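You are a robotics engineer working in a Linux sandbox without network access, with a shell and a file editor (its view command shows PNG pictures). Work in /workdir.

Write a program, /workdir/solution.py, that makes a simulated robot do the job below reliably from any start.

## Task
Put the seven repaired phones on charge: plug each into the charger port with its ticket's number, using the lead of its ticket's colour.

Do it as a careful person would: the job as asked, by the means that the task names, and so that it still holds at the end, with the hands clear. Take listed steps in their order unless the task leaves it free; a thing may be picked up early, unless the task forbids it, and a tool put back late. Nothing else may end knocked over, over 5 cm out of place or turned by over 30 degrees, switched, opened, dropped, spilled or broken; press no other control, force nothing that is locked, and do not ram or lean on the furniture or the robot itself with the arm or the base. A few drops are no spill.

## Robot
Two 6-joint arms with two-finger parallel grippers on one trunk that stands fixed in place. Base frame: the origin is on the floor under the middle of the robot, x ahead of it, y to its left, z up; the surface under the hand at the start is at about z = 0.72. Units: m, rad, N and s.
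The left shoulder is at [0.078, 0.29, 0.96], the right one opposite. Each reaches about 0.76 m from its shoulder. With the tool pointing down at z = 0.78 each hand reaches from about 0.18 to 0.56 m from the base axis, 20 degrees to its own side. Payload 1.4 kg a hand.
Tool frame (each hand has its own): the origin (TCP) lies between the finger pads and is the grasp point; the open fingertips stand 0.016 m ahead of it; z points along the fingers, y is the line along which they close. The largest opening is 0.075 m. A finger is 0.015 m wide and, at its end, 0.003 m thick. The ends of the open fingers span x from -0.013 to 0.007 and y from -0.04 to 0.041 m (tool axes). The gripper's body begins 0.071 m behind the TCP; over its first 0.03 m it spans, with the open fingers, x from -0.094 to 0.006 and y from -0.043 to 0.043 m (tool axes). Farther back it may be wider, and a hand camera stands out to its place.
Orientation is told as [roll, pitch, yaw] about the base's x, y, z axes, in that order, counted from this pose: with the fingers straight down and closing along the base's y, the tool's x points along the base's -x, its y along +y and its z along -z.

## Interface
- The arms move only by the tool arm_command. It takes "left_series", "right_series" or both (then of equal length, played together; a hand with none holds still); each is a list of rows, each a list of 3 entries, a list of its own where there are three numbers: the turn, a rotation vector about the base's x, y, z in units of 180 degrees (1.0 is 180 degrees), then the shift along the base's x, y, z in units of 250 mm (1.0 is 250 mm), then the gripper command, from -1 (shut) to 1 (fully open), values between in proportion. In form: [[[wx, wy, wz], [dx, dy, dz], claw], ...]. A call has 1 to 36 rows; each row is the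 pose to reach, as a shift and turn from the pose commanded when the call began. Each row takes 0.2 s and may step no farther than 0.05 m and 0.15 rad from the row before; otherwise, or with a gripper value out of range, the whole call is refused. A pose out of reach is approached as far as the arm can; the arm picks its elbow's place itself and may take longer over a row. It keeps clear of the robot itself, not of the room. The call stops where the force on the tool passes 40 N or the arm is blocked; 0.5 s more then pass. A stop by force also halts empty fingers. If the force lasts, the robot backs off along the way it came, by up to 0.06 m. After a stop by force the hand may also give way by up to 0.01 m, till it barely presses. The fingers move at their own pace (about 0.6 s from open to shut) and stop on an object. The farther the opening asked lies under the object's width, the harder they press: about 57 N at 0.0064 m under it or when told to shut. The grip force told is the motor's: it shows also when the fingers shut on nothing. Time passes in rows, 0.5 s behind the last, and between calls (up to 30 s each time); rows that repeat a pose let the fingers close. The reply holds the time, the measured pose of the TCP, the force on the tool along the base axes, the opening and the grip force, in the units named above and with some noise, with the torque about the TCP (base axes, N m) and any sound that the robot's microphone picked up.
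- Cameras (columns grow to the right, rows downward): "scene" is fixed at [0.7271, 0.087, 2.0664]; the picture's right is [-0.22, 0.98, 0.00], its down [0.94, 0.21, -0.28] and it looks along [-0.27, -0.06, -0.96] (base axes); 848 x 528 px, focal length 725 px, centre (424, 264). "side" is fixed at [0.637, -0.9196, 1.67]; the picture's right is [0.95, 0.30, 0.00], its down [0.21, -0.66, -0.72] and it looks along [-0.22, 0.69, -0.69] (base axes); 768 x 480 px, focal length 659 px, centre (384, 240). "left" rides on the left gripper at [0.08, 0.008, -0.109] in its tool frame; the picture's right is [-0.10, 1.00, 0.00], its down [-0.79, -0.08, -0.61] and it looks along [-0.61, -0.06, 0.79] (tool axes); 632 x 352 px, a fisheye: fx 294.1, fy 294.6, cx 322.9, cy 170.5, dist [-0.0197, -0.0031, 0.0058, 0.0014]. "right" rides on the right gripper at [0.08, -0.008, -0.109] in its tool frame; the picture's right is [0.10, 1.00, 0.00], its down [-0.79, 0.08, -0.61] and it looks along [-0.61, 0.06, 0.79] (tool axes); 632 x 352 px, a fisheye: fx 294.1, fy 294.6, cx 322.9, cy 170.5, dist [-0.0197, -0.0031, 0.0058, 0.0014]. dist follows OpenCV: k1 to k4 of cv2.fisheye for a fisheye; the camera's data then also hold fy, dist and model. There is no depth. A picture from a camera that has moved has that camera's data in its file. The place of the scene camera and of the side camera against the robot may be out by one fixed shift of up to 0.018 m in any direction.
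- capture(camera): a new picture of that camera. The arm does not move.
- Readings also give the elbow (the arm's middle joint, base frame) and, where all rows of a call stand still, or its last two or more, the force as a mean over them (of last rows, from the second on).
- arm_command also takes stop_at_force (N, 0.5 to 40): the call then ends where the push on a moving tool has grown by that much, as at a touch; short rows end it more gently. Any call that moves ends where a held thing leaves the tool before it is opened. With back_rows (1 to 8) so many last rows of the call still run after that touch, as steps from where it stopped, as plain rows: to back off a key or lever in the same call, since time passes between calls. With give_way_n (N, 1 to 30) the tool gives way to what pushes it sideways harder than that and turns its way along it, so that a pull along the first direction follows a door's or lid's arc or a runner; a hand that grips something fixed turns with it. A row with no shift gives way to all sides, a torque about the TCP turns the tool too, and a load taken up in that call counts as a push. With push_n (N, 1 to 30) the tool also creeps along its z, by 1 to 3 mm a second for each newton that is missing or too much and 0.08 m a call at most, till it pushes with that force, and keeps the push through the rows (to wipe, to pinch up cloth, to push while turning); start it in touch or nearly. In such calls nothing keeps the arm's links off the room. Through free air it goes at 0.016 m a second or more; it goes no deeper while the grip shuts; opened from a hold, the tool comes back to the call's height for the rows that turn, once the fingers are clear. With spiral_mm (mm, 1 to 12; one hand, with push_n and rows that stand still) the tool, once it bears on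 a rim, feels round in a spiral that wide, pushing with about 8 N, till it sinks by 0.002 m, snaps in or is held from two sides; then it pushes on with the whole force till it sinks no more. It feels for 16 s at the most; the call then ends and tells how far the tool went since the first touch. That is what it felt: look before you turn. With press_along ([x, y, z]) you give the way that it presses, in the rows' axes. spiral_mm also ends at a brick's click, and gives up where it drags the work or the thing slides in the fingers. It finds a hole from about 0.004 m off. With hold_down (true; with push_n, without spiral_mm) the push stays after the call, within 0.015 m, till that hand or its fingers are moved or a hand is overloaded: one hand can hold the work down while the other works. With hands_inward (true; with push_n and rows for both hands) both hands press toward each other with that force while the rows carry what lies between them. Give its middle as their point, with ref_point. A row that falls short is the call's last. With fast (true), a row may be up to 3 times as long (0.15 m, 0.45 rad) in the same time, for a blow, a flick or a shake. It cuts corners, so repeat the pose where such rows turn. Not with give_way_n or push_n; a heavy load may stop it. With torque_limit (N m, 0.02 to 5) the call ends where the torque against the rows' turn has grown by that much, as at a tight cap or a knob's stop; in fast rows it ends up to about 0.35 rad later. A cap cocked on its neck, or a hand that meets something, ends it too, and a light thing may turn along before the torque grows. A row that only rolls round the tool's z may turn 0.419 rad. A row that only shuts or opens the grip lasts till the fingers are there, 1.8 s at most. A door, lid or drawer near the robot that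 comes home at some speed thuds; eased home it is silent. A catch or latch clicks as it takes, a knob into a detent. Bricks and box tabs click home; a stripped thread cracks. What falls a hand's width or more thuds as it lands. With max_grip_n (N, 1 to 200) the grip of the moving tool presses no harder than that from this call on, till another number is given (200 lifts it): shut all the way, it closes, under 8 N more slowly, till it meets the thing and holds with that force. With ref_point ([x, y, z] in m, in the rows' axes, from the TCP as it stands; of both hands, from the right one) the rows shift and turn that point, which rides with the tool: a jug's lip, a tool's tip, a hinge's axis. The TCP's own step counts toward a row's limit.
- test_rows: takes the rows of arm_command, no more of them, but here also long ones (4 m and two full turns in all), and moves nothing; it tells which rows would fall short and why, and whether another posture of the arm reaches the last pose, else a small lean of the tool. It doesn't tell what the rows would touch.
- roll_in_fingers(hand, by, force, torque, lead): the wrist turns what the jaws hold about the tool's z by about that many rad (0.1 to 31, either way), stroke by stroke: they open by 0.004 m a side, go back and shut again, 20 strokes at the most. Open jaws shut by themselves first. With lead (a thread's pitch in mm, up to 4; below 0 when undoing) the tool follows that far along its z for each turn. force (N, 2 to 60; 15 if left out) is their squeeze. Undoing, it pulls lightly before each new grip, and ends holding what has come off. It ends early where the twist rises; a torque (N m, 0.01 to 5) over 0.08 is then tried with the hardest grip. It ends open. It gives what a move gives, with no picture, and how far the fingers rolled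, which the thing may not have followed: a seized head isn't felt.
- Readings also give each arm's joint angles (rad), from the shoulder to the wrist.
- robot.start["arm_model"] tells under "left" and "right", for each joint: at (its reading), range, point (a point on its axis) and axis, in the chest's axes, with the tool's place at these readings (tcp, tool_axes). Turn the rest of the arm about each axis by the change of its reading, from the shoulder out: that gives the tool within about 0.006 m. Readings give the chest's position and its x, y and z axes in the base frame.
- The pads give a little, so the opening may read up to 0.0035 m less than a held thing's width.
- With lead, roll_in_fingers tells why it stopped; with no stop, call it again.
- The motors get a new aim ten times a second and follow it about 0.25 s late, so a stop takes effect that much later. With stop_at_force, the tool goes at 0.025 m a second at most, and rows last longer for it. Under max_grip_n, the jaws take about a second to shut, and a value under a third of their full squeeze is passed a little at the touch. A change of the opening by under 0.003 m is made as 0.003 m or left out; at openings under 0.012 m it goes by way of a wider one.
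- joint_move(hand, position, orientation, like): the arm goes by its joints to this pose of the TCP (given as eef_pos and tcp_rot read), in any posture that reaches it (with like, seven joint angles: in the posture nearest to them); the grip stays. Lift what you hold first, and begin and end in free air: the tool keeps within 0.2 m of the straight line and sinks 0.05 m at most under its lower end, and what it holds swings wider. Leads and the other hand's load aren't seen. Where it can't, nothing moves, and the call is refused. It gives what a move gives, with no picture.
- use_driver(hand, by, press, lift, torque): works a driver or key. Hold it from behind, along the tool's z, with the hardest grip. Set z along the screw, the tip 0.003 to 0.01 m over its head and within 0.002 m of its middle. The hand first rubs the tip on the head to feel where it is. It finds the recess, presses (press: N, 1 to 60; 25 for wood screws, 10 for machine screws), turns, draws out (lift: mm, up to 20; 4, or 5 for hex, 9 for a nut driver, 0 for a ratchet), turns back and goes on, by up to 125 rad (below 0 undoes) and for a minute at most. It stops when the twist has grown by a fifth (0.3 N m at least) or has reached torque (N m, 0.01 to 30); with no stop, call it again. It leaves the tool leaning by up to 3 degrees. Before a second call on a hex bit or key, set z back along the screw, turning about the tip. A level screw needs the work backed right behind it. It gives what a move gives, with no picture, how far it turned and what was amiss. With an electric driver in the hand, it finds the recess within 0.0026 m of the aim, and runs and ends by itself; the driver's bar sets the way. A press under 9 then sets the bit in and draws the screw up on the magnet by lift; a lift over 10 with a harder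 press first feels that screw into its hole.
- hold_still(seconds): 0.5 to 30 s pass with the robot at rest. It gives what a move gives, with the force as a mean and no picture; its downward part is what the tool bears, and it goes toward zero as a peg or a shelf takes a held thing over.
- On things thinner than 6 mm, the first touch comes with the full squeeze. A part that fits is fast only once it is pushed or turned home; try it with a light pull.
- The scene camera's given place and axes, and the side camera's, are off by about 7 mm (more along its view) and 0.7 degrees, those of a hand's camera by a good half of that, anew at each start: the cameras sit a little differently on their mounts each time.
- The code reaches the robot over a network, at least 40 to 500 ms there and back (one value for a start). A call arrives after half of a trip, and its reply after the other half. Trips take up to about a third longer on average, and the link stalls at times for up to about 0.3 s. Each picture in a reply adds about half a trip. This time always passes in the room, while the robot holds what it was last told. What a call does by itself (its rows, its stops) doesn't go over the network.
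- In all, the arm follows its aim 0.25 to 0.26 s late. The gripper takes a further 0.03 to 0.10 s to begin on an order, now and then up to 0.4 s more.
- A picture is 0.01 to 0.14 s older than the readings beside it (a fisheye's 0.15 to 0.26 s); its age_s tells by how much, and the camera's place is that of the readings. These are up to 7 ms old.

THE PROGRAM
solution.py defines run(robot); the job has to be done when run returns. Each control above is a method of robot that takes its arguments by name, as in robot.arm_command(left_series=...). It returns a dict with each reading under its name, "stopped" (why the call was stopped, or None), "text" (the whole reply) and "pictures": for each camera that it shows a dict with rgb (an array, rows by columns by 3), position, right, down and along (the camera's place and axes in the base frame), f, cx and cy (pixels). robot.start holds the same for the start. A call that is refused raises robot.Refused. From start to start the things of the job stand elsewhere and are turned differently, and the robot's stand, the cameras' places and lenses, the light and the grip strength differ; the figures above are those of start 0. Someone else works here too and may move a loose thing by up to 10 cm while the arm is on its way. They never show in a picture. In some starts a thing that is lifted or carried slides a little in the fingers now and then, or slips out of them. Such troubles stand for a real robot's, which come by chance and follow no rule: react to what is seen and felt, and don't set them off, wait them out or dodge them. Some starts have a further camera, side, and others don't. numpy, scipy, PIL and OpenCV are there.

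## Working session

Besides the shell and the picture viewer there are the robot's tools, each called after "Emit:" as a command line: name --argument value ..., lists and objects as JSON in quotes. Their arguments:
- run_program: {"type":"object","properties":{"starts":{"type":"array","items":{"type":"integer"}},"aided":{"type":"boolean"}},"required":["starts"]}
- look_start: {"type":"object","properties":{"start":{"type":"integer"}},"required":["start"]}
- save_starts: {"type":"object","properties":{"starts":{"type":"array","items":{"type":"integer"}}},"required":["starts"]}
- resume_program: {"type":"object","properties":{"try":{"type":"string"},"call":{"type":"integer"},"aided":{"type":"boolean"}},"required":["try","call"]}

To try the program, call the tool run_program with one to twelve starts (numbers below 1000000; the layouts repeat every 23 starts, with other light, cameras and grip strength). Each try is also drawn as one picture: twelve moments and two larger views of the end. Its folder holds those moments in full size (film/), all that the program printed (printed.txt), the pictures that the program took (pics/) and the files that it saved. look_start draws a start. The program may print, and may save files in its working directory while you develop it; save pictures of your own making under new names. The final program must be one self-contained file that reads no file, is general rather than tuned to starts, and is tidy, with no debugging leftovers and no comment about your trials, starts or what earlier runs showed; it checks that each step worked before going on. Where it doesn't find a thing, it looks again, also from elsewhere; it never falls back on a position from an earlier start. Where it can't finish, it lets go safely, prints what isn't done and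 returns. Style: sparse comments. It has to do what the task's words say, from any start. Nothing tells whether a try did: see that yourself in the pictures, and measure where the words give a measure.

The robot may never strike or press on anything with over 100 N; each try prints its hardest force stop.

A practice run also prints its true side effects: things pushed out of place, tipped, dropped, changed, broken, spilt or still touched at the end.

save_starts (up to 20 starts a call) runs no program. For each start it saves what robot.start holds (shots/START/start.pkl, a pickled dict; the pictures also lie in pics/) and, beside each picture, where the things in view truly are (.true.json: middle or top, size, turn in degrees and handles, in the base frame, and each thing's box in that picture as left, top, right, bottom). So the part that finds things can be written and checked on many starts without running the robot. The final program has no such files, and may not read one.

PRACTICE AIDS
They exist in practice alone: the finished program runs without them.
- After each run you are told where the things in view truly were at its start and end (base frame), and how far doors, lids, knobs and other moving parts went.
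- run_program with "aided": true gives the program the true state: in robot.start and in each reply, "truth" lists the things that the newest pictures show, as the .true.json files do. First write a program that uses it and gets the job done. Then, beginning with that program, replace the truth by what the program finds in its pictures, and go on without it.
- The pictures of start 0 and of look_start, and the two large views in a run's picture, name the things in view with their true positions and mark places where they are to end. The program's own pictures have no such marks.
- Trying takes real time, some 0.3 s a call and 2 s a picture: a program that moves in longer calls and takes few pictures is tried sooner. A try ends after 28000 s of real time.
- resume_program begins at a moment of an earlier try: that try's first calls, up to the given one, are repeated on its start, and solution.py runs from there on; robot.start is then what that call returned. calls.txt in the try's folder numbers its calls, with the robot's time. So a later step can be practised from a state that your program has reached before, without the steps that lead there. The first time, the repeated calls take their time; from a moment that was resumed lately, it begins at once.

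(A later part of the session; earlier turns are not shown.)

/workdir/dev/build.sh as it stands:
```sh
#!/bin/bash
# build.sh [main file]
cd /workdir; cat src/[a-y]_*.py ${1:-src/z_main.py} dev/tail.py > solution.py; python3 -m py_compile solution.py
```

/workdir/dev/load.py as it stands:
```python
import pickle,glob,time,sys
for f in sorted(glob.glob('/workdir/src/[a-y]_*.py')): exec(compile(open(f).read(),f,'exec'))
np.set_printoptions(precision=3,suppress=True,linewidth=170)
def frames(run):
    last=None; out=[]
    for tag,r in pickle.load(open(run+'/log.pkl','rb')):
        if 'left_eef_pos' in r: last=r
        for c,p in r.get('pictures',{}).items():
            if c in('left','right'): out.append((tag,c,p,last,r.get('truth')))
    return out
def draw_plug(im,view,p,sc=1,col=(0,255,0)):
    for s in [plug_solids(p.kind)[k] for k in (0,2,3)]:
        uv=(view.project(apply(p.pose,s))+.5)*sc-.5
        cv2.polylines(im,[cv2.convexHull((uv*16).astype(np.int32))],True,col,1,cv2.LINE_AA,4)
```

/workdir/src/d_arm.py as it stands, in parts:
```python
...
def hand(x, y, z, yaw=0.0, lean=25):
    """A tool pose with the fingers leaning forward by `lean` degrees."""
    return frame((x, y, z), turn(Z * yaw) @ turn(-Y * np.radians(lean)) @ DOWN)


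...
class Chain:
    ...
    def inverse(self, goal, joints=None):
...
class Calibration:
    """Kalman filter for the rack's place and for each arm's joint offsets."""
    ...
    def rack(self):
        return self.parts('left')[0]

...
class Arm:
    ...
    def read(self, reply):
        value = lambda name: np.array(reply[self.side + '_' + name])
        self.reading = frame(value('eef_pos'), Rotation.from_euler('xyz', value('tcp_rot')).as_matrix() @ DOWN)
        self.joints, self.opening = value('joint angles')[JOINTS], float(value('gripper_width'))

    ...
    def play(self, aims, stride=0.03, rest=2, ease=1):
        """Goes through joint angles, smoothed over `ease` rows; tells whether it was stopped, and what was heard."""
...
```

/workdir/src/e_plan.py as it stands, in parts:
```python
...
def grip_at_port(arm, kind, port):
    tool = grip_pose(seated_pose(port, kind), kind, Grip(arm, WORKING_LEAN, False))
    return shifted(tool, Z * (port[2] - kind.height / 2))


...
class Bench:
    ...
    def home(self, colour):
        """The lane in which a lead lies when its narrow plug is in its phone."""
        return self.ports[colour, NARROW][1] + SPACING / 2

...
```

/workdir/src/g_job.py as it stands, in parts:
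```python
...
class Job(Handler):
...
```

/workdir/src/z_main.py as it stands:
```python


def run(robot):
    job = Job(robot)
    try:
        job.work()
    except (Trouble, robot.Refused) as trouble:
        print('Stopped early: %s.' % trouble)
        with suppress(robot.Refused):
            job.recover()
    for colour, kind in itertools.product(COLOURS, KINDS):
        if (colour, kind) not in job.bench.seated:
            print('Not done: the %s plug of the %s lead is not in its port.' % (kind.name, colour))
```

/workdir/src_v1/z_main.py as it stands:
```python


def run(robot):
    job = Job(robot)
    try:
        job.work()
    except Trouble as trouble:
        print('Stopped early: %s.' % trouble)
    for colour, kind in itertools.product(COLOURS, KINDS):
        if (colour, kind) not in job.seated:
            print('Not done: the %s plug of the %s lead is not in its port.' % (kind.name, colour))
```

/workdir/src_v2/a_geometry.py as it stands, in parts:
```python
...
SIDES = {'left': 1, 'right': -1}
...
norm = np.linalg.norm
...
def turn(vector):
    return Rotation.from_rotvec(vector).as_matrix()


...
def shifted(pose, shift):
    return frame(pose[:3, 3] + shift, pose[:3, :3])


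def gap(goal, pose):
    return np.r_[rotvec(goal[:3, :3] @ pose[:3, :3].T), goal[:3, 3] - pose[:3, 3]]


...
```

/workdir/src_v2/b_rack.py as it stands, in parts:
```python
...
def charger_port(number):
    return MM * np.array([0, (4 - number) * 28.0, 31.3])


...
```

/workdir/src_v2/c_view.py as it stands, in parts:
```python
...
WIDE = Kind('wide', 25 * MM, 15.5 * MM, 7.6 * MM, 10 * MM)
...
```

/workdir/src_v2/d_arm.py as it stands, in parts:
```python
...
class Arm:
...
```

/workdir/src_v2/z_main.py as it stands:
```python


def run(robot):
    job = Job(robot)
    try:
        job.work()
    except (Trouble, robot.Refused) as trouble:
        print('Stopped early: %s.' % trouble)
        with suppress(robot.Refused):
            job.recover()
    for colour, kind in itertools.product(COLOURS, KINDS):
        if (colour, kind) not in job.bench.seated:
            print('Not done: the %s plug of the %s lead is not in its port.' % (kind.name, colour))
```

```bash
cd /workdir; cat > dev/rk2.py <<'E'
exec(open('/workdir/dev/load.py').read())
def note(*a,**k): pass
racks=pickle.load(open('dev/racks.pkl','rb'))
class R: start=pickle.load(open('shots/0/start.pkl','rb'))
j=Job(R); L=j.arms[0]; ch=L.chain
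for e in (.035,.1,.2,.3,.4,.5):
    q=ch.home.copy(); q[2]=e
    # shoulder-wrist distance
    p=ch.points; w=p[2]+turn(ch.axes[2]*(e-ch.home[2]))@(p[3]-p[2]); print(e,norm(w-p[1]))
for n in (14,6,7,18,4,21):
    j.calibration.state[:4]=racks[n]
    for lean in (25,30,35,40,45):
        WORKING_LEAN=lean; o=[]
        for k in (1,2,3):
            t=shifted(grip_at_port(L,WIDE,charger_port(k)),X*.004); q,m=ch.inverse(j.calibration.rack@t)
            o.append('e%.2f'%q[2] if m<1e-3 else 'x')
            # deficit
            for back in np.arange(0,.15,.003):
                q,m=ch.inverse(j.calibration.rack@shifted(t,-X*back))
                if m<1e-3 and q[2]>.25: break
            o[-1]+='(%d)'%(back*1e3)
        print(n,lean,o,end=' | ')
    print()
E
python3 dev/rk2.py
```

```text
0.035 0.5135421644005926
0.1 0.5149856558206521
0.2 0.5161445484718495
0.3 0.5160140204770749
0.4 0.5145943985992156
0.5 0.5118892367435551
14 25 ['x(36)', 'x(66)', 'x(102)'] | 14 30 ['x(12)', 'x(42)', 'x(78)'] | 14 35 ['e0.62(0)', 'x(18)', 'x(54)'] | 14 40 ['e0.87(0)', 'e0.50(0)', 'x(30)'] | 14 45 ['e1.03(0)', 'e0.78(0)', 'x(6)'] | 
6 25 ['x(15)', 'x(45)', 'x(78)'] | 6 30 ['e0.57(0)', 'x(21)', 'x(54)'] | 6 35 ['e0.84(0)', 'e0.45(0)', 'x(30)'] | 6 40 ['e1.02(0)', 'e0.77(0)', 'x(6)'] | 6 45 ['e1.16(0)', 'e0.95(0)', 'e0.64(0)'] | 
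7 25 ['e0.78(0)', 'e0.24(3)', 'x(30)'] | 7 30 ['e0.99(0)', 'e0.75(0)', 'x(6)'] | 7 35 ['e1.15(0)', 'e0.96(0)', 'e0.68(0)'] | 7 40 ['e1.29(0)', 'e1.12(0)', 'e0.90(0)'] | 7 45 ['e1.40(0)', 'e1.24(0)', 'e1.05(0)'] | 
18 25 ['e1.06(0)', 'e0.82(0)', 'x(3)'] | 18 30 ['e1.20(0)', 'e0.99(0)', 'e0.68(0)'] | 18 35 ['e1.31(0)', 'e1.12(0)', 'e0.88(0)'] | 18 40 ['e1.41(0)', 'e1.24(0)', 'e1.02(0)'] | 18 45 ['e1.50(0)', 'e1.34(0)', 'e1.14(0)'] | 
4 25 ['e1.19(0)', 'e1.00(0)', 'e0.74(0)'] | 4 30 ['e1.32(0)', 'e1.15(0)', 'e0.94(0)'] | 4 35 ['e1.43(0)', 'e1.28(0)', 'e1.09(0)'] | 4 40 ['e1.54(0)', 'e1.39(0)', 'e1.22(0)'] | 4 45 ['e1.63(0)', 'e1.48(0)', 'e1.32(0)'] | 
21 25 ['e1.13(0)', 'e0.97(0)', 'e0.74(0)'] | 21 30 ['e1.29(0)', 'e1.14(0)', 'e0.97(0)'] | 21 35 ['e1.42(0)', 'e1.29(0)', 'e1.13(0)'] | 21 40 ['e1.54(0)', 'e1.41(0)', 'e1.27(0)'] | 21 45 ['e1.64(0)', 'e1.52(0)', 'e1.39(0)'] | 
```

```bash
cd /workdir; cat > dev/x5.py <<'E'

def run(robot):
    import re
    cal = Calibration(); L, R = (Arm(robot, s, cal) for s in SIDES)
    def test(*poses):
        rows = [[list(s[:3] / np.pi), list(s[3:] / 0.25), 1.0] for s in (gap(p, R.commanded) for p in poses)]
        t = robot.test_rows(right_series=rows)['text']
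        m = re.findall(r'row (\d): ([^;]*); short by ([\d.]+) m', t)
        return ' '.join('r%s %s y=%.2f' % (r, w.split()[-1][:4], .3 - float(s)) for r, w, s in m[:1]) or 'ok'
    for park in (hand(0.26, 0.31, 0.98, lean=10), hand(0.24, 0.31, 1.05, lean=0)):
        print(L.play([L.chain.inverse(park)[0]]), L.joints)
        for x in (0.3, 0.36, 0.45):
            print(x, [(z, lean, yaw, test(hand(x, 0, z, yaw, lean), hand(x, 0.3, z, yaw, lean))) for z, lean, yaw in ((0.74, 25, 0), (0.74, 0, 0), (0.74, 25, -0.6), (0.89, 15, 0), (1.0, 60, 0.3), (1.15, 80, 0.5), (1.26, 95, 0.7))])
E
dev/build.sh dev/x5.py
```

```text
(no output)
```

Emit:
run_program --starts '[14]' --aided true

```text
start 14: the program ran to its end; ended at 9 s after 44 calls; force stops 0; side effects: none; picture: runs/020_start14/film.png
truly, at the start (base frame, m): green lead middle [0.352, 0.051, 0.722]; wide green plug middle [0.48, 0.046, 0.724], turned -103.0 degrees; narrow green plug middle [0.472, -0.001, 0.723], turned -103.0 degrees; red lead middle [0.377, 0.259, 0.722]; wide red plug middle [0.497, 0.213, 0.724], turned -122.0 degrees; narrow red plug middle [0.472, 0.172, 0.723], turned -122.0 degrees; white lead middle [0.308, -0.184, 0.723]; wide white plug middle [0.415, -0.205, 0.724], turned -117.0 degrees; narrow white plug middle [0.439, -0.245, 0.723], turned -111.0 degrees; purple lead middle [0.357, -0.549, 0.722]; wide purple plug middle [0.455, -0.465, 0.724], turned -60.0 degrees; narrow purple plug middle [0.479, -0.507, 0.723], turned -60.0 degrees; yellow lead middle [0.331, -0.331, 0.722]; wide yellow plug middle [0.459, -0.311, 0.724], turned -92.0 degrees; narrow yellow plug middle [0.457, -0.359, 0.723], turned -92.0 degrees; blue lead middle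 [0.27, 0.125, 0.722]
truly, at the end (base frame, m): green lead middle [0.352, 0.051, 0.722]; wide green plug middle [0.48, 0.046, 0.724], turned -103.0 degrees; narrow green plug middle [0.472, -0.001, 0.723], turned -103.0 degrees; red lead middle [0.377, 0.259, 0.722]; wide red plug middle [0.497, 0.213, 0.724], turned -122.0 degrees; narrow red plug middle [0.472, 0.172, 0.723], turned -122.0 degrees; white lead middle [0.308, -0.184, 0.723]; wide white plug middle [0.415, -0.205, 0.724], turned -117.0 degrees; narrow white plug middle [0.439, -0.245, 0.723], turned -111.0 degrees; purple lead middle [0.357, -0.549, 0.722]; wide purple plug middle [0.455, -0.465, 0.724], turned -60.0 degrees; narrow purple plug middle [0.479, -0.507, 0.723], turned -60.0 degrees; yellow lead middle [0.331, -0.331, 0.722]; wide yellow plug middle [0.459, -0.311, 0.724], turned -92.0 degrees; narrow yellow plug middle [0.457, -0.359, 0.723], turned -92.0 degrees; blue lead middle [0.27, 0.125, 0.722]
(False, '') [-0.04 -0.27  2.04  1.2   1.57 -0.04]
0.3 [(0.74, 25, 0, 'r1 body y=0.25'), (0.74, 0, 0, 'r2 post y=0.16'), (0.74, 25, -0.6, 'r2 post y=0.17'), (0.89, 15, 0, 'r2 post y=0.15'), (1.0, 60, 0.3, 'r2 arm y=0.23'), (1.15, 80, 0.5, 'r2 arm y=0.22'), (1.26, 95, 0.7, 'r2 arm y=0.24')]
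0.36 [(0.74, 25, 0, 'r2 post y=0.18'), (0.74, 0, 0, 'r2 post y=0.11'), (0.74, 25, -0.6, 'r2 post y=0.14'), (0.89, 15, 0, 'r2 shou y=0.12'), (1.0, 60, 0.3, 'r2 arm y=0.23'), (1.15, 80, 0.5, 'r2 arm y=0.23'), (1.26, 95, 0.7, 'r2 arm y=0.26')]
0.45 [(0.74, 25, 0, 'r2 stre y=0.13'), (0.74, 0, 0, 'r2 post y=0.01'), (0.74, 25, -0.6, 'r2 post y=0.08'), (0.89, 15, 0, 'r2 post y=0.05'), (1.0, 60, 0.3, 'r2 stre y=0.22'), (1.15, 80, 0.5, 'r2 stre y=0.24'), (1.26, 95, 0.7, 'r2 stre y=0.22')]
(True, '') [-0.04 -0.18  1.76  1.53  1.57 -0.05]
0.3 [(0.74, 25, 0, 'r1 body y=0.25'), (0.74, 0, 0, 'r2 post y=0.16'), (0.74, 25, -0.6, 'r2 post y=0.17'), (0.89, 15, 0, 'r2 post y=0.15'), (1.0, 60, 0.3, 'r2 arm y=0.26'), (1.15, 80, 0.5, 'r2 arm y=0.24'), (1.26, 95, 0.7, 'r2 arm y=0.21')]
0.36 [(0.74, 25, 0, 'r2 post y=0.18'), (0.74, 0, 0, 'r2 post y=0.11'), (0.74, 25, -0.6, 'r2 post y=0.14'), (0.89, 15, 0, 'r2 shou y=0.12'), (1.0, 60, 0.3, 'r2 arm y=0.24'), (1.15, 80, 0.5, 'r2 arm y=0.23'), (1.26, 95, 0.7, 'r2 arm y=0.24')]
0.45 [(0.74, 25, 0, 'r2 stre y=0.13'), (0.74, 0, 0, 'r2 post y=0.01'), (0.74, 25, -0.6, 'r2 post y=0.08'), (0.89, 15, 0, 'r2 post y=0.05'), (1.0, 60, 0.3, 'r2 stre y=0.22'), (1.15, 80, 0.5, 'r2 stre y=0.24'), (1.26, 95, 0.7, 'r2 stre y=0.22')]
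real 12 s
```

```bash
cd /workdir; ls; wc -l src/*.py dev/*.py; cat dev/build.sh; cat dev/tail.py
```

```text
__pycache__
dev
pics
runs
shots
solution.py
src
src_v1
src_v2
start0
sur
v
   209 src/a_geometry.py
   103 src/b_rack.py
   233 src/c_view.py
   189 src/d_arm.py
   245 src/e_plan.py
    69 src/f_insert.py
   514 src/g_job.py
    13 src/z_main.py
     1 dev/am0.py
    31 dev/ba0.py
    28 dev/ba1.py
    38 dev/base0.py
    23 dev/base1.py
    23 dev/c1.py
    14 dev/d1.py
    33 dev/em0.py
    16 dev/em1.py
     8 dev/f1.py
    42 dev/f2.py
     9 dev/fing.py
    36 dev/geo.py
    16 dev/hi.py
    19 dev/kin.py
    14 dev/load.py
    41 dev/lock0.py
    16 dev/mont.py
    15 dev/o1.py
    24 dev/p1.py
    10 dev/p2.py
    17 dev/p3.py
    11 dev/p4.py
    18 dev/pl.py
    11 dev/q1.py
     9 dev/raw.py
    17 dev/reach.py
    17 dev/rk.py
    23 dev/rk2.py
     8 dev/s1.py
    11 dev/sd.py
    10 dev/shots.py
    21 dev/sm.py
    16 dev/st.py
    19 dev/t1.py
    29 dev/t2.py
    11 dev/t3.py
     9 dev/t4.py
    26 dev/tail.py
    13 dev/top.py
    13 dev/top2.py
    19 dev/tr.py
   114 dev/trk.py
    10 dev/tt.py
    38 dev/vn.py
    26 dev/x1.py
    17 dev/x2.py
    21 dev/x3.py
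    56 dev/x4.py
    13 dev/x5.py
    16 dev/zoom.py
  2671 total
#!/bin/bash
# build.sh [main file]
cd /workdir; cat src/[a-y]_*.py ${1:-src/z_main.py} dev/tail.py > solution.py; python3 -m py_compile solution.py

import pickle as _pk, time as _t
_CAP=750; _LOG=[]; _N=[0]; _ROBOT=[None]
np.set_printoptions(precision=2,suppress=True,linewidth=200)
def _fmt(a):
    if isinstance(a,(float,np.floating)): return '%.4g'%a
    if isinstance(a,np.ndarray) and abs(a).max()<1 and a.size<4: return str(np.round(a*1e3,1))+'mm'
    return str(a)
def note(*a,view=None,arm=None):
    line='%d %s'%(_N[0],' '.join(map(_fmt,a))); rec=dict(line=line,call=_N[0])
    if view is not None: rec.update(jpg=cv2.imencode('.png',view.rgb)[1],pose=view.pose,mount=arm.mount,opening=arm.opening,side=arm.side,held=arm.held and (arm.held.colour,arm.held.kind.name,arm.held.pose),rack=arm.calibration.parts(arm.side)[0],truth=_ROBOT[0].truth)
    _LOG.append(rec)
class _Spy:
    def __init__(s,r): s.r=r; s.start=r.start; s.Refused=r.Refused; s.truth=None
    def __getattr__(s,n):
        def f(**k):
            if _N[0]>=_CAP: raise SystemError('call cap')
            _N[0]+=1; rep=getattr(s.r,n)(**k); s.truth=rep.get('truth'); s.last=rep; return rep
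        return f
_run=run
def run(robot):
    _ROBOT[0]=_Spy(robot); t=_t.time()
    try: _run(_ROBOT[0])
    except SystemError as e: print(e)
    finally:
        open('notes.txt','w').write('\n'.join(r['line'] for r in _LOG)+'\n'); _pk.dump(_LOG,open('notes.pkl','wb')); print('real %d s'%(_t.time()-t))
```

```bash
cd /workdir; cat src/a_geometry.py src/d_arm.py
```

```text
"""Puts the seven repaired phones on charge.

All planning is done in the rack's frame: origin on the table under the middle of the
charger's face, x into the rack, y to the left, z up. The hand cameras find their own
pose in that frame from the rack's edges, so the arms' reading errors drop out.
"""
import itertools
from collections import Counter, namedtuple
from contextlib import suppress
from functools import cache

import cv2
import numpy as np
from scipy.optimize import least_squares, linear_sum_assignment
from scipy.spatial.transform import Rotation

MM = 0.001
X, Y, Z = np.eye(3)
SIDES = {'left': 1, 'right': -1}
TABLE_HEIGHT = 0.72
inv = np.linalg.inv
norm = np.linalg.norm


# ---------------------------------------------------------------- geometry

def turn(vector):
    return Rotation.from_rotvec(vector).as_matrix()


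def rotvec(matrix):
    return Rotation.from_matrix(matrix).as_rotvec()


def frame(position=(0, 0, 0), axes=np.eye(3)):
    pose = np.eye(4)
    pose[:3, :3], pose[:3, 3] = axes, position
    return pose


def flat(x, y, z, yaw=0.0):
    return frame((x, y, z), turn(Z * yaw))


def apply(pose, points):
    return np.asarray(points, float) @ pose[:3, :3].T + pose[:3, 3]


def nudged(pose, step):
    """The pose turned about its own origin by step[:3] and shifted by step[3:]."""
    return frame(pose[:3, 3] + step[3:], turn(step[:3]) @ pose[:3, :3])


def shifted(pose, shift):
    return frame(pose[:3, 3] + shift, pose[:3, :3])


def gap(goal, pose):
    return np.r_[rotvec(goal[:3, :3] @ pose[:3, :3].T), goal[:3, 3] - pose[:3, 3]]


def heading(pose):
    return np.arctan2(pose[1, 0], pose[0, 0])


def squared(axes):
    u, _, v = np.linalg.svd(np.array(axes, float))
    return u @ v


def ramp(value, low, high):
    return np.clip((value - low) / (high - low), 0, 1)


def sample(image, uv):
    grid = uv.astype(np.float32).reshape(len(uv), -1, 2)
    values = cv2.remap(image, grid[..., 0], grid[..., 1], cv2.INTER_LINEAR)
    return values.reshape(uv.shape[:-1] + image.shape[2:])


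def grown(mask, pixels):
    kernel = cv2.getStructuringElement(cv2.MORPH_ELLIPSE, (2 * pixels + 1,) * 2)
    return cv2.dilate(mask.astype(np.uint8), kernel) > 0


class Lens:
    def __init__(self, picture):
        self.focal = np.array([picture['f'], picture['fy']])
        self.centre = np.array([picture['cx'], picture['cy']])
        self.terms = np.r_[picture['dist'][::-1], 1.0]
        rows, columns = np.indices(picture['rgb'].shape[:2])
        m = (np.dstack([columns, rows]) - self.centre) / self.focal
        radius = norm(m, axis=2) + 1e-9
        angle = radius
        for _ in range(6):
            angle = radius / np.polyval(self.terms, angle ** 2)
        self.rays = np.dstack([m * (np.sin(angle) / radius)[..., None], np.cos(angle)])
        self.rim = radius > 1.04
        self.rim[[0, 1, -2, -1]] = self.rim[:, [0, 1, -2, -1]] = True

    def project(self, pose, points):
        q = (points - pose[:3, 3]) @ pose[:3, :3]
        radius = np.hypot(q[..., 0], q[..., 1]) + 1e-12
        angle = np.arctan2(radius, q[..., 2])
        scale = angle * np.polyval(self.terms, angle ** 2) / radius
        return q[..., :2] * scale[..., None] * self.focal + self.centre


# ---------------------------------------------------------------- edge fitting

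Edges = namedtuple('Edges', 'points along bright part')


def edges_of(lines):
    """Sample points on lines given as (from, to, bright side, count, part)."""
    rows = []
    for a, b, bright, count, part in lines:
        a, b = np.array(a, float), np.array(b, float)
        rows += [(a + (b - a) * (k + 1) / (count + 1), (b - a) / norm(b - a), bright, part)
                 for k in range(count)]
    return Edges(*map(np.array, zip(*rows)))


def rectangle(middle, u, v, sign, counts, part):
    lines = []
    for s in (1, -1):
        lines.append((middle + s * v - u, middle + s * v + u, -s * sign * v / norm(v), counts[0], part))
        lines.append((middle + s * u - v, middle + s * u + v, -s * sign * u / norm(u), counts[1], part))
    return lines


def edge_normals(lens, pose, edges):
    uv = lens.project(pose, edges.points)
    along = lens.project(pose, edges.points + 1e-4 * edges.along) - uv
    bright = lens.project(pose, edges.points + 1e-4 * edges.bright) - uv
    normal = along[:, ::-1] * [-1, 1] / norm(along, axis=1, keepdims=True)
    return uv, normal * np.sign((normal * bright).sum(1))[:, None]


def edge_offsets(grey, uv, normal, reach):
    """How far along each normal the picture's edge lies, and how clear it is."""
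    steps = np.arange(-reach - 1, reach + 1.01, 0.5)
    profile = sample(grey, uv[:, None] + steps[None, :, None] * normal[:, None])
    rise, steps, i = profile[:, 4:] - profile[:, :-4], steps[2:-2], np.arange(len(uv))
    k = np.argmax((rise * np.exp(-0.5 * (steps / reach) ** 2))[:, 1:-1], 1) + 1
    for _ in range(2):
        k = np.clip(k + (rise[i, k + 1] > rise[i, k]) - (rise[i, k - 1] > rise[i, k]), 1, len(steps) - 2)
    a, b, c = rise[i, k - 1], rise[i, k], rise[i, k + 1]
    offset = steps[k] + 0.25 * (a - c) / np.minimum(a - 2 * b + c, -1e-6)
    return offset.clip(-reach, reach), ramp(b / (profile[i, k + 2] + 25), 0.08, 0.38) * (b >= a) * (b >= c)


EdgeFit = namedtuple('EdgeFit', 'pose information matched share')


def fit_edges(lens, grey, pose, edges, spread, reaches=(7, 5, 4, 3, 2, 2), guess=None):
    """The camera pose near `pose` at which the model's edges lie on the picture's."""
    step = np.zeros(6) if guess is None else gap(guess, pose)
    prior = np.diag(np.repeat(spread, 3) ** -2.0)
    if len(edges.points) < 10:
        return EdgeFit(pose, prior, 0, 0.0)
    for reach in reaches:
        uv, normal = edge_normals(lens, nudged(pose, step), edges)
        offset, clear = edge_offsets(grey, uv, normal, reach)
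        slope = np.array([((lens.project(nudged(pose, step + d), edges.points) - uv) * normal).sum(1)
                          for d in 1e-5 * np.eye(6)]).T / 1e-5
        change = np.zeros(6)
        for _ in range(6):
            weight = clear / (1 + ((offset - slope @ change) * 4 / reach) ** 2) ** 2
            information = slope.T @ (slope * weight[:, None]) + prior
            change = np.linalg.solve(information, slope.T @ (weight * offset) - prior @ step)
        step = step + change
    matched = (clear > 0.2) & (abs(offset - slope @ change) < 0.8)
    return EdgeFit(nudged(pose, step), information, matched.sum(), matched.mean())


def grey_of(rgb):
    return cv2.GaussianBlur(rgb.max(2).astype(np.float32), (0, 0), 0.6)


# ---------------------------------------------------------------- fingers

FINGER_BACK = MM * np.array([(5.45, 2.86, 13.9), (5.7, 7.6, -13.7), (6.0, 20.45, -45)])
FINGER_FRONT = MM * np.array([(-5.7, 0, 13.9), (-22, 0.3, -5), (-52, 2.45, -38)])
FINGER_TIP = MM * np.array([5.45, 0, 13.9])


def finger_edges(opening):
    lines = []
    for s in (1, -1):
        back, front, tip = [(p + Y * opening / 2) * [1, s, 1] for p in (FINGER_BACK, FINGER_FRONT, FINGER_TIP)]
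        lines += [(back[k], back[k + 1], s * Y, 7, 'back') for k in (0, 1)]
        lines += [(front[k], front[k + 1], -s * Y, 7, 'front') for k in (0, 1)]
        lines.append((tip + s * Y * MM, back[0] - s * Y * MM, Z, 3, 'tip'))
    return edges_of(lines)


def finger_mask(lens, mount, opening):
    mask = np.zeros(lens.rim.shape, np.uint8)
    root = MM * np.array([(6, 25, -55), (6, 26, -70), (6, 0, -70), (-60, 2, -60), (-30, 25, -60)])
    ends = (np.vstack([FINGER_TIP, FINGER_BACK[:2], FINGER_FRONT[:2]]),
            np.vstack([FINGER_BACK[1:], FINGER_FRONT[1:], root]))
    for s, corners in itertools.product((1, -1), ends):
        uv = lens.project(mount, (corners + Y * opening / 2) * [1, s, 1])
        cv2.fillConvexPoly(mask, cv2.convexHull((uv * 16).astype(np.int32)), 1, shift=4)
    top = lens.project(mount, MM * np.array([0, 0, -62.0]))
    mask[int(top[1]):, 110:530] = 1
    return (mask > 0) | lens.rim


# ---------------------------------------------------------------- arms

JOINTS = [0, 1, 3, 4, 5, 6]
STIFFNESS = np.array([80, 80, 80, 10, 10, 10.0])
DOWN = np.diag([-1.0, 1.0, -1.0])
FULL_OPENING = 0.075
GENTLE, FIRM = 15, 200
BODY_FRONT, BODY_TOP = 0.203, 0.895
RANGES = {'left': (-0.16, 0.47), 'right': (-0.45, 0.20)}


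class Trouble(Exception):
    """A step that didn't work and may be tried again."""


def hand(x, y, z, yaw=0.0, lean=25):
    """A tool pose with the fingers leaning forward by `lean` degrees."""
    return frame((x, y, z), turn(Z * yaw) @ turn(-Y * np.radians(lean)) @ DOWN)


def camera_pose(picture):
    return frame(picture['position'], squared(np.transpose([picture[k] for k in ('right', 'down', 'along')])))


class Chain:
    def __init__(self, model, chest):
        self.home, self.limits, points, axes = (np.array(model[k])[JOINTS] for k in ('at', 'range', 'point', 'axis'))
        self.points, self.axes = points + chest, axes / norm(axes, axis=1, keepdims=True)
        self.tool = frame(np.add(model['tcp'], chest), squared(model['tool_axes']).T)

    def forward(self, joints):
        pose, axes, points = np.eye(4), [], []
        for axis, point, spin in zip(self.axes, self.points, turn(self.axes * (joints - self.home)[:, None])):
            axes.append(pose[:3, :3] @ axis)
            points.append(apply(pose, point))
            pose = pose @ frame(point - spin @ point, spin)
        pose = pose @ self.tool
        return pose, np.c_[axes, np.cross(axes, pose[:3, 3] - points)].T

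    def room(self, joints):
        return min((joints - self.limits[:, 0]).min(), (self.limits[:, 1] - joints).min(), joints[2] - 0.35)

    def inverse(self, goal, joints=None):
        joints = self.home if joints is None else joints
        for _ in range(25):
            pose, jacobian = self.forward(joints)
            error = gap(goal, pose)
            if abs(error).max() < 2e-5:
                break
            step = np.linalg.solve(jacobian.T @ jacobian + 1e-5 * np.eye(6), jacobian.T @ error)
            joints = joints + step * min(1, 0.4 / abs(step).max())
        return joints, norm(error)


class Calibration:
    """Kalman filter for the rack's place and for each arm's joint offsets."""

    def __init__(self):
        self.state = np.zeros(28)
        self.variance = np.diag(np.r_[0.3, 0.3, 0.004, 0.3, ([0.03] * 6 + [0.004] * 3 + [0.002] * 3) * 2] ** 2)
        self.state[0] = 0.5

    def parts(self, side, state=None):
        state = self.state if state is None else state
        own = state[4:16] if side == 'left' else state[16:]
        return flat(state[0], state[1], TABLE_HEIGHT + state[2], state[3]), own[:6], nudged(np.eye(4), own[6:])

    @property
    def rack(self):
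        return self.parts('left')[0]

    def tool(self, arm, state=None):
        rack, offsets, wrist = self.parts(arm.side, state)
        return inv(rack) @ arm.chain.forward(arm.joints + offsets)[0] @ arm.model_error @ wrist

    def update(self, arm, fit):
        noise = inv(fit.information) + np.diag(np.repeat([0.004, 0.0015], 3) ** 2)
        state = self.state
        for _ in range(3):
            camera = self.tool(arm, state) @ arm.mount
            slope = np.array([gap(self.tool(arm, state + d) @ arm.mount, camera) for d in 1e-5 * np.eye(28)]).T / 1e-5
            gain = self.variance @ slope.T @ inv(slope @ self.variance @ slope.T + noise)
            state = self.state + gain @ (gap(fit.pose, camera) + slope @ (state - self.state))
        self.state, self.variance = state, self.variance - gain @ slope @ self.variance


class Arm:
    def __init__(self, robot, side, calibration):
        self.robot, self.side, self.calibration, self.range = robot, side, calibration, RANGES[side]
        self.chain = Chain(robot.start['arm_model'][side], np.array(robot.start['chest position']))
        self.read(robot.start)
        picture = robot.start['pictures'][side]
        self.lens = Lens(picture)
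        self.given_mount = self.mount = inv(self.reading) @ camera_pose(picture)
        self.backdrop = grey_of(picture['rgb'])
        self.commanded, self.correction = self.reading, np.zeros(6)
        self.claw, self.squeeze, self.held = 1.0, FIRM, None

    def read(self, reply):
        value = lambda name: np.array(reply[self.side + '_' + name])
        self.reading = frame(value('eef_pos'), Rotation.from_euler('xyz', value('tcp_rot')).as_matrix() @ DOWN)
        self.joints, self.opening = value('joint angles')[JOINTS], float(value('gripper_width'))

    @property
    def model_error(self):
        return inv(self.chain.forward(self.joints)[0]) @ self.reading

    @property
    def pose(self):
        """Where the tool truly is, in the rack's frame."""
        return nudged(self.calibration.tool(self), self.correction)

    def solve(self, goal):
        """The joint angles for a pose, and how far in rad they stay from their ends; below 0 if it's out of reach."""
        rack, offsets, wrist = self.calibration.parts(self.side)
        joints, miss = self.chain.inverse(rack @ nudged(goal, -self.correction) @ inv(self.model_error @ wrist))
        return joints - offsets, -1.0 if miss > 1e-3 else self.chain.room(joints - offsets)

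    def can_reach(self, goal, margin=0.05):
        """Whether the joints allow the pose, clear of the robot's body and of the other, parked hand."""
        camera = apply(self.calibration.rack @ goal, self.mount[:3, 3])
        inward = SIDES[self.side] * (goal[1, 3] - self.range[self.side == 'right'])
        return (camera[0] > BODY_FRONT or camera[2] > BODY_TOP) and inward > 0 and self.solve(goal)[1] > margin

    def aim_for(self, goal, force=None, at=None):
        """The aim under which the soft joints bring the tool to `goal` while it pushes with `force`."""
        joints, room = self.solve(goal)
        if room < -0.1:
            raise Trouble('the %s arm cannot reach there' % self.side)
        if force is not None:
            axes = self.calibration.rack[:3, :3]
            load = np.r_[axes @ np.cross(goal[:3, :3] @ at, force), axes @ force]
            joints = joints + self.chain.forward(joints)[1].T @ load / STIFFNESS
        return joints

    def play(self, aims, stride=0.03, rest=2, ease=1):
        """Goes through joint angles, smoothed over `ease` rows; tells whether it was stopped, and what was heard."""
        error, forward = self.model_error, lambda joints: self.chain.forward(joints)[0]
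        path = [self.chain.inverse(self.commanded @ inv(error), self.joints)[0]]
        for aim in aims:
            probes = [forward(joints) for joints in np.linspace(path[-1], aim, 5)]
            longest = max(max(norm(step[3:]) / stride, norm(step[:3]) / 0.12) for step in map(gap, probes[1:], probes))
            path += list(np.linspace(path[-1], aim, int(4 * longest) + 2)[1:])
        path = path[:1] * (ease - 1) + path[1:] + path[-1:] * (rest + ease - 1)
        path, heard = [forward(np.mean(path[k:k + ease], 0)) @ error for k in range(len(path) - ease + 1)], ''
        while path:
            steps = [gap(pose, self.commanded) for pose in path[:36]]
            rows = [[list(step[:3] / np.pi), list(step[3:] / 0.25), self.claw] for step in steps]
            reply = self.robot.arm_command(**{self.side + '_series': rows}, max_grip_n=self.squeeze)
            self.read(reply)
            heard += ' '.join(line for line in reply['text'].splitlines() if line.startswith('heard'))
            if reply['stopped'] or 'out of reach' in reply['text']:
                self.commanded = self.reading
                note('STOP', self.side, str(reply['stopped'])[:150], [line[:160] for line in reply['text'].splitlines() if 'reach' in line])  #D
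                return True, heard
            self.commanded, path = path[:36][-1], path[36:]
        if heard: note(heard)  #D
        return False, heard

    def move(self, *goals, **pace):
        stopped, _ = self.play([self.aim_for(goal) for goal in goals], **pace)
        if stopped:
            raise Trouble('the %s arm was stopped on its way' % self.side)
        self.commanded = nudged(self.commanded, 0.5 * gap(self.reading, self.commanded))

    def set_jaws(self, opening):
        self.claw = float(np.clip(2 * opening / FULL_OPENING - 1, -1, 1))

    def work_jaws(self, opening):
        self.set_jaws(opening)
        self.squeeze = FIRM if opening else GENTLE
        self.play([], rest=5)

    def picture(self):
        picture = self.robot.capture(camera=self.side)['pictures'][self.side]
        self.reading = camera_pose(picture) @ inv(self.given_mount)
        if self.opening > FULL_OPENING - MM:
            self.backdrop = np.maximum(self.backdrop, grey_of(picture['rgb']))
        return picture['rgb']

    def find_mount(self):
        """Places the camera on the hand by the open fingers, which stay dark in every picture."""
        fit = fit_edges(self.lens, self.backdrop, self.given_mount, finger_edges(FULL_OPENING), (0.005, 0.004),
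                        (22, 16, 12, 8, 5, 4, 3, 2, 2))
        note('mount', self.side, fit.share, gap(fit.pose, self.given_mount) * 1e3)  #D
        if fit.share > 0.6:
            self.mount = fit.pose
```

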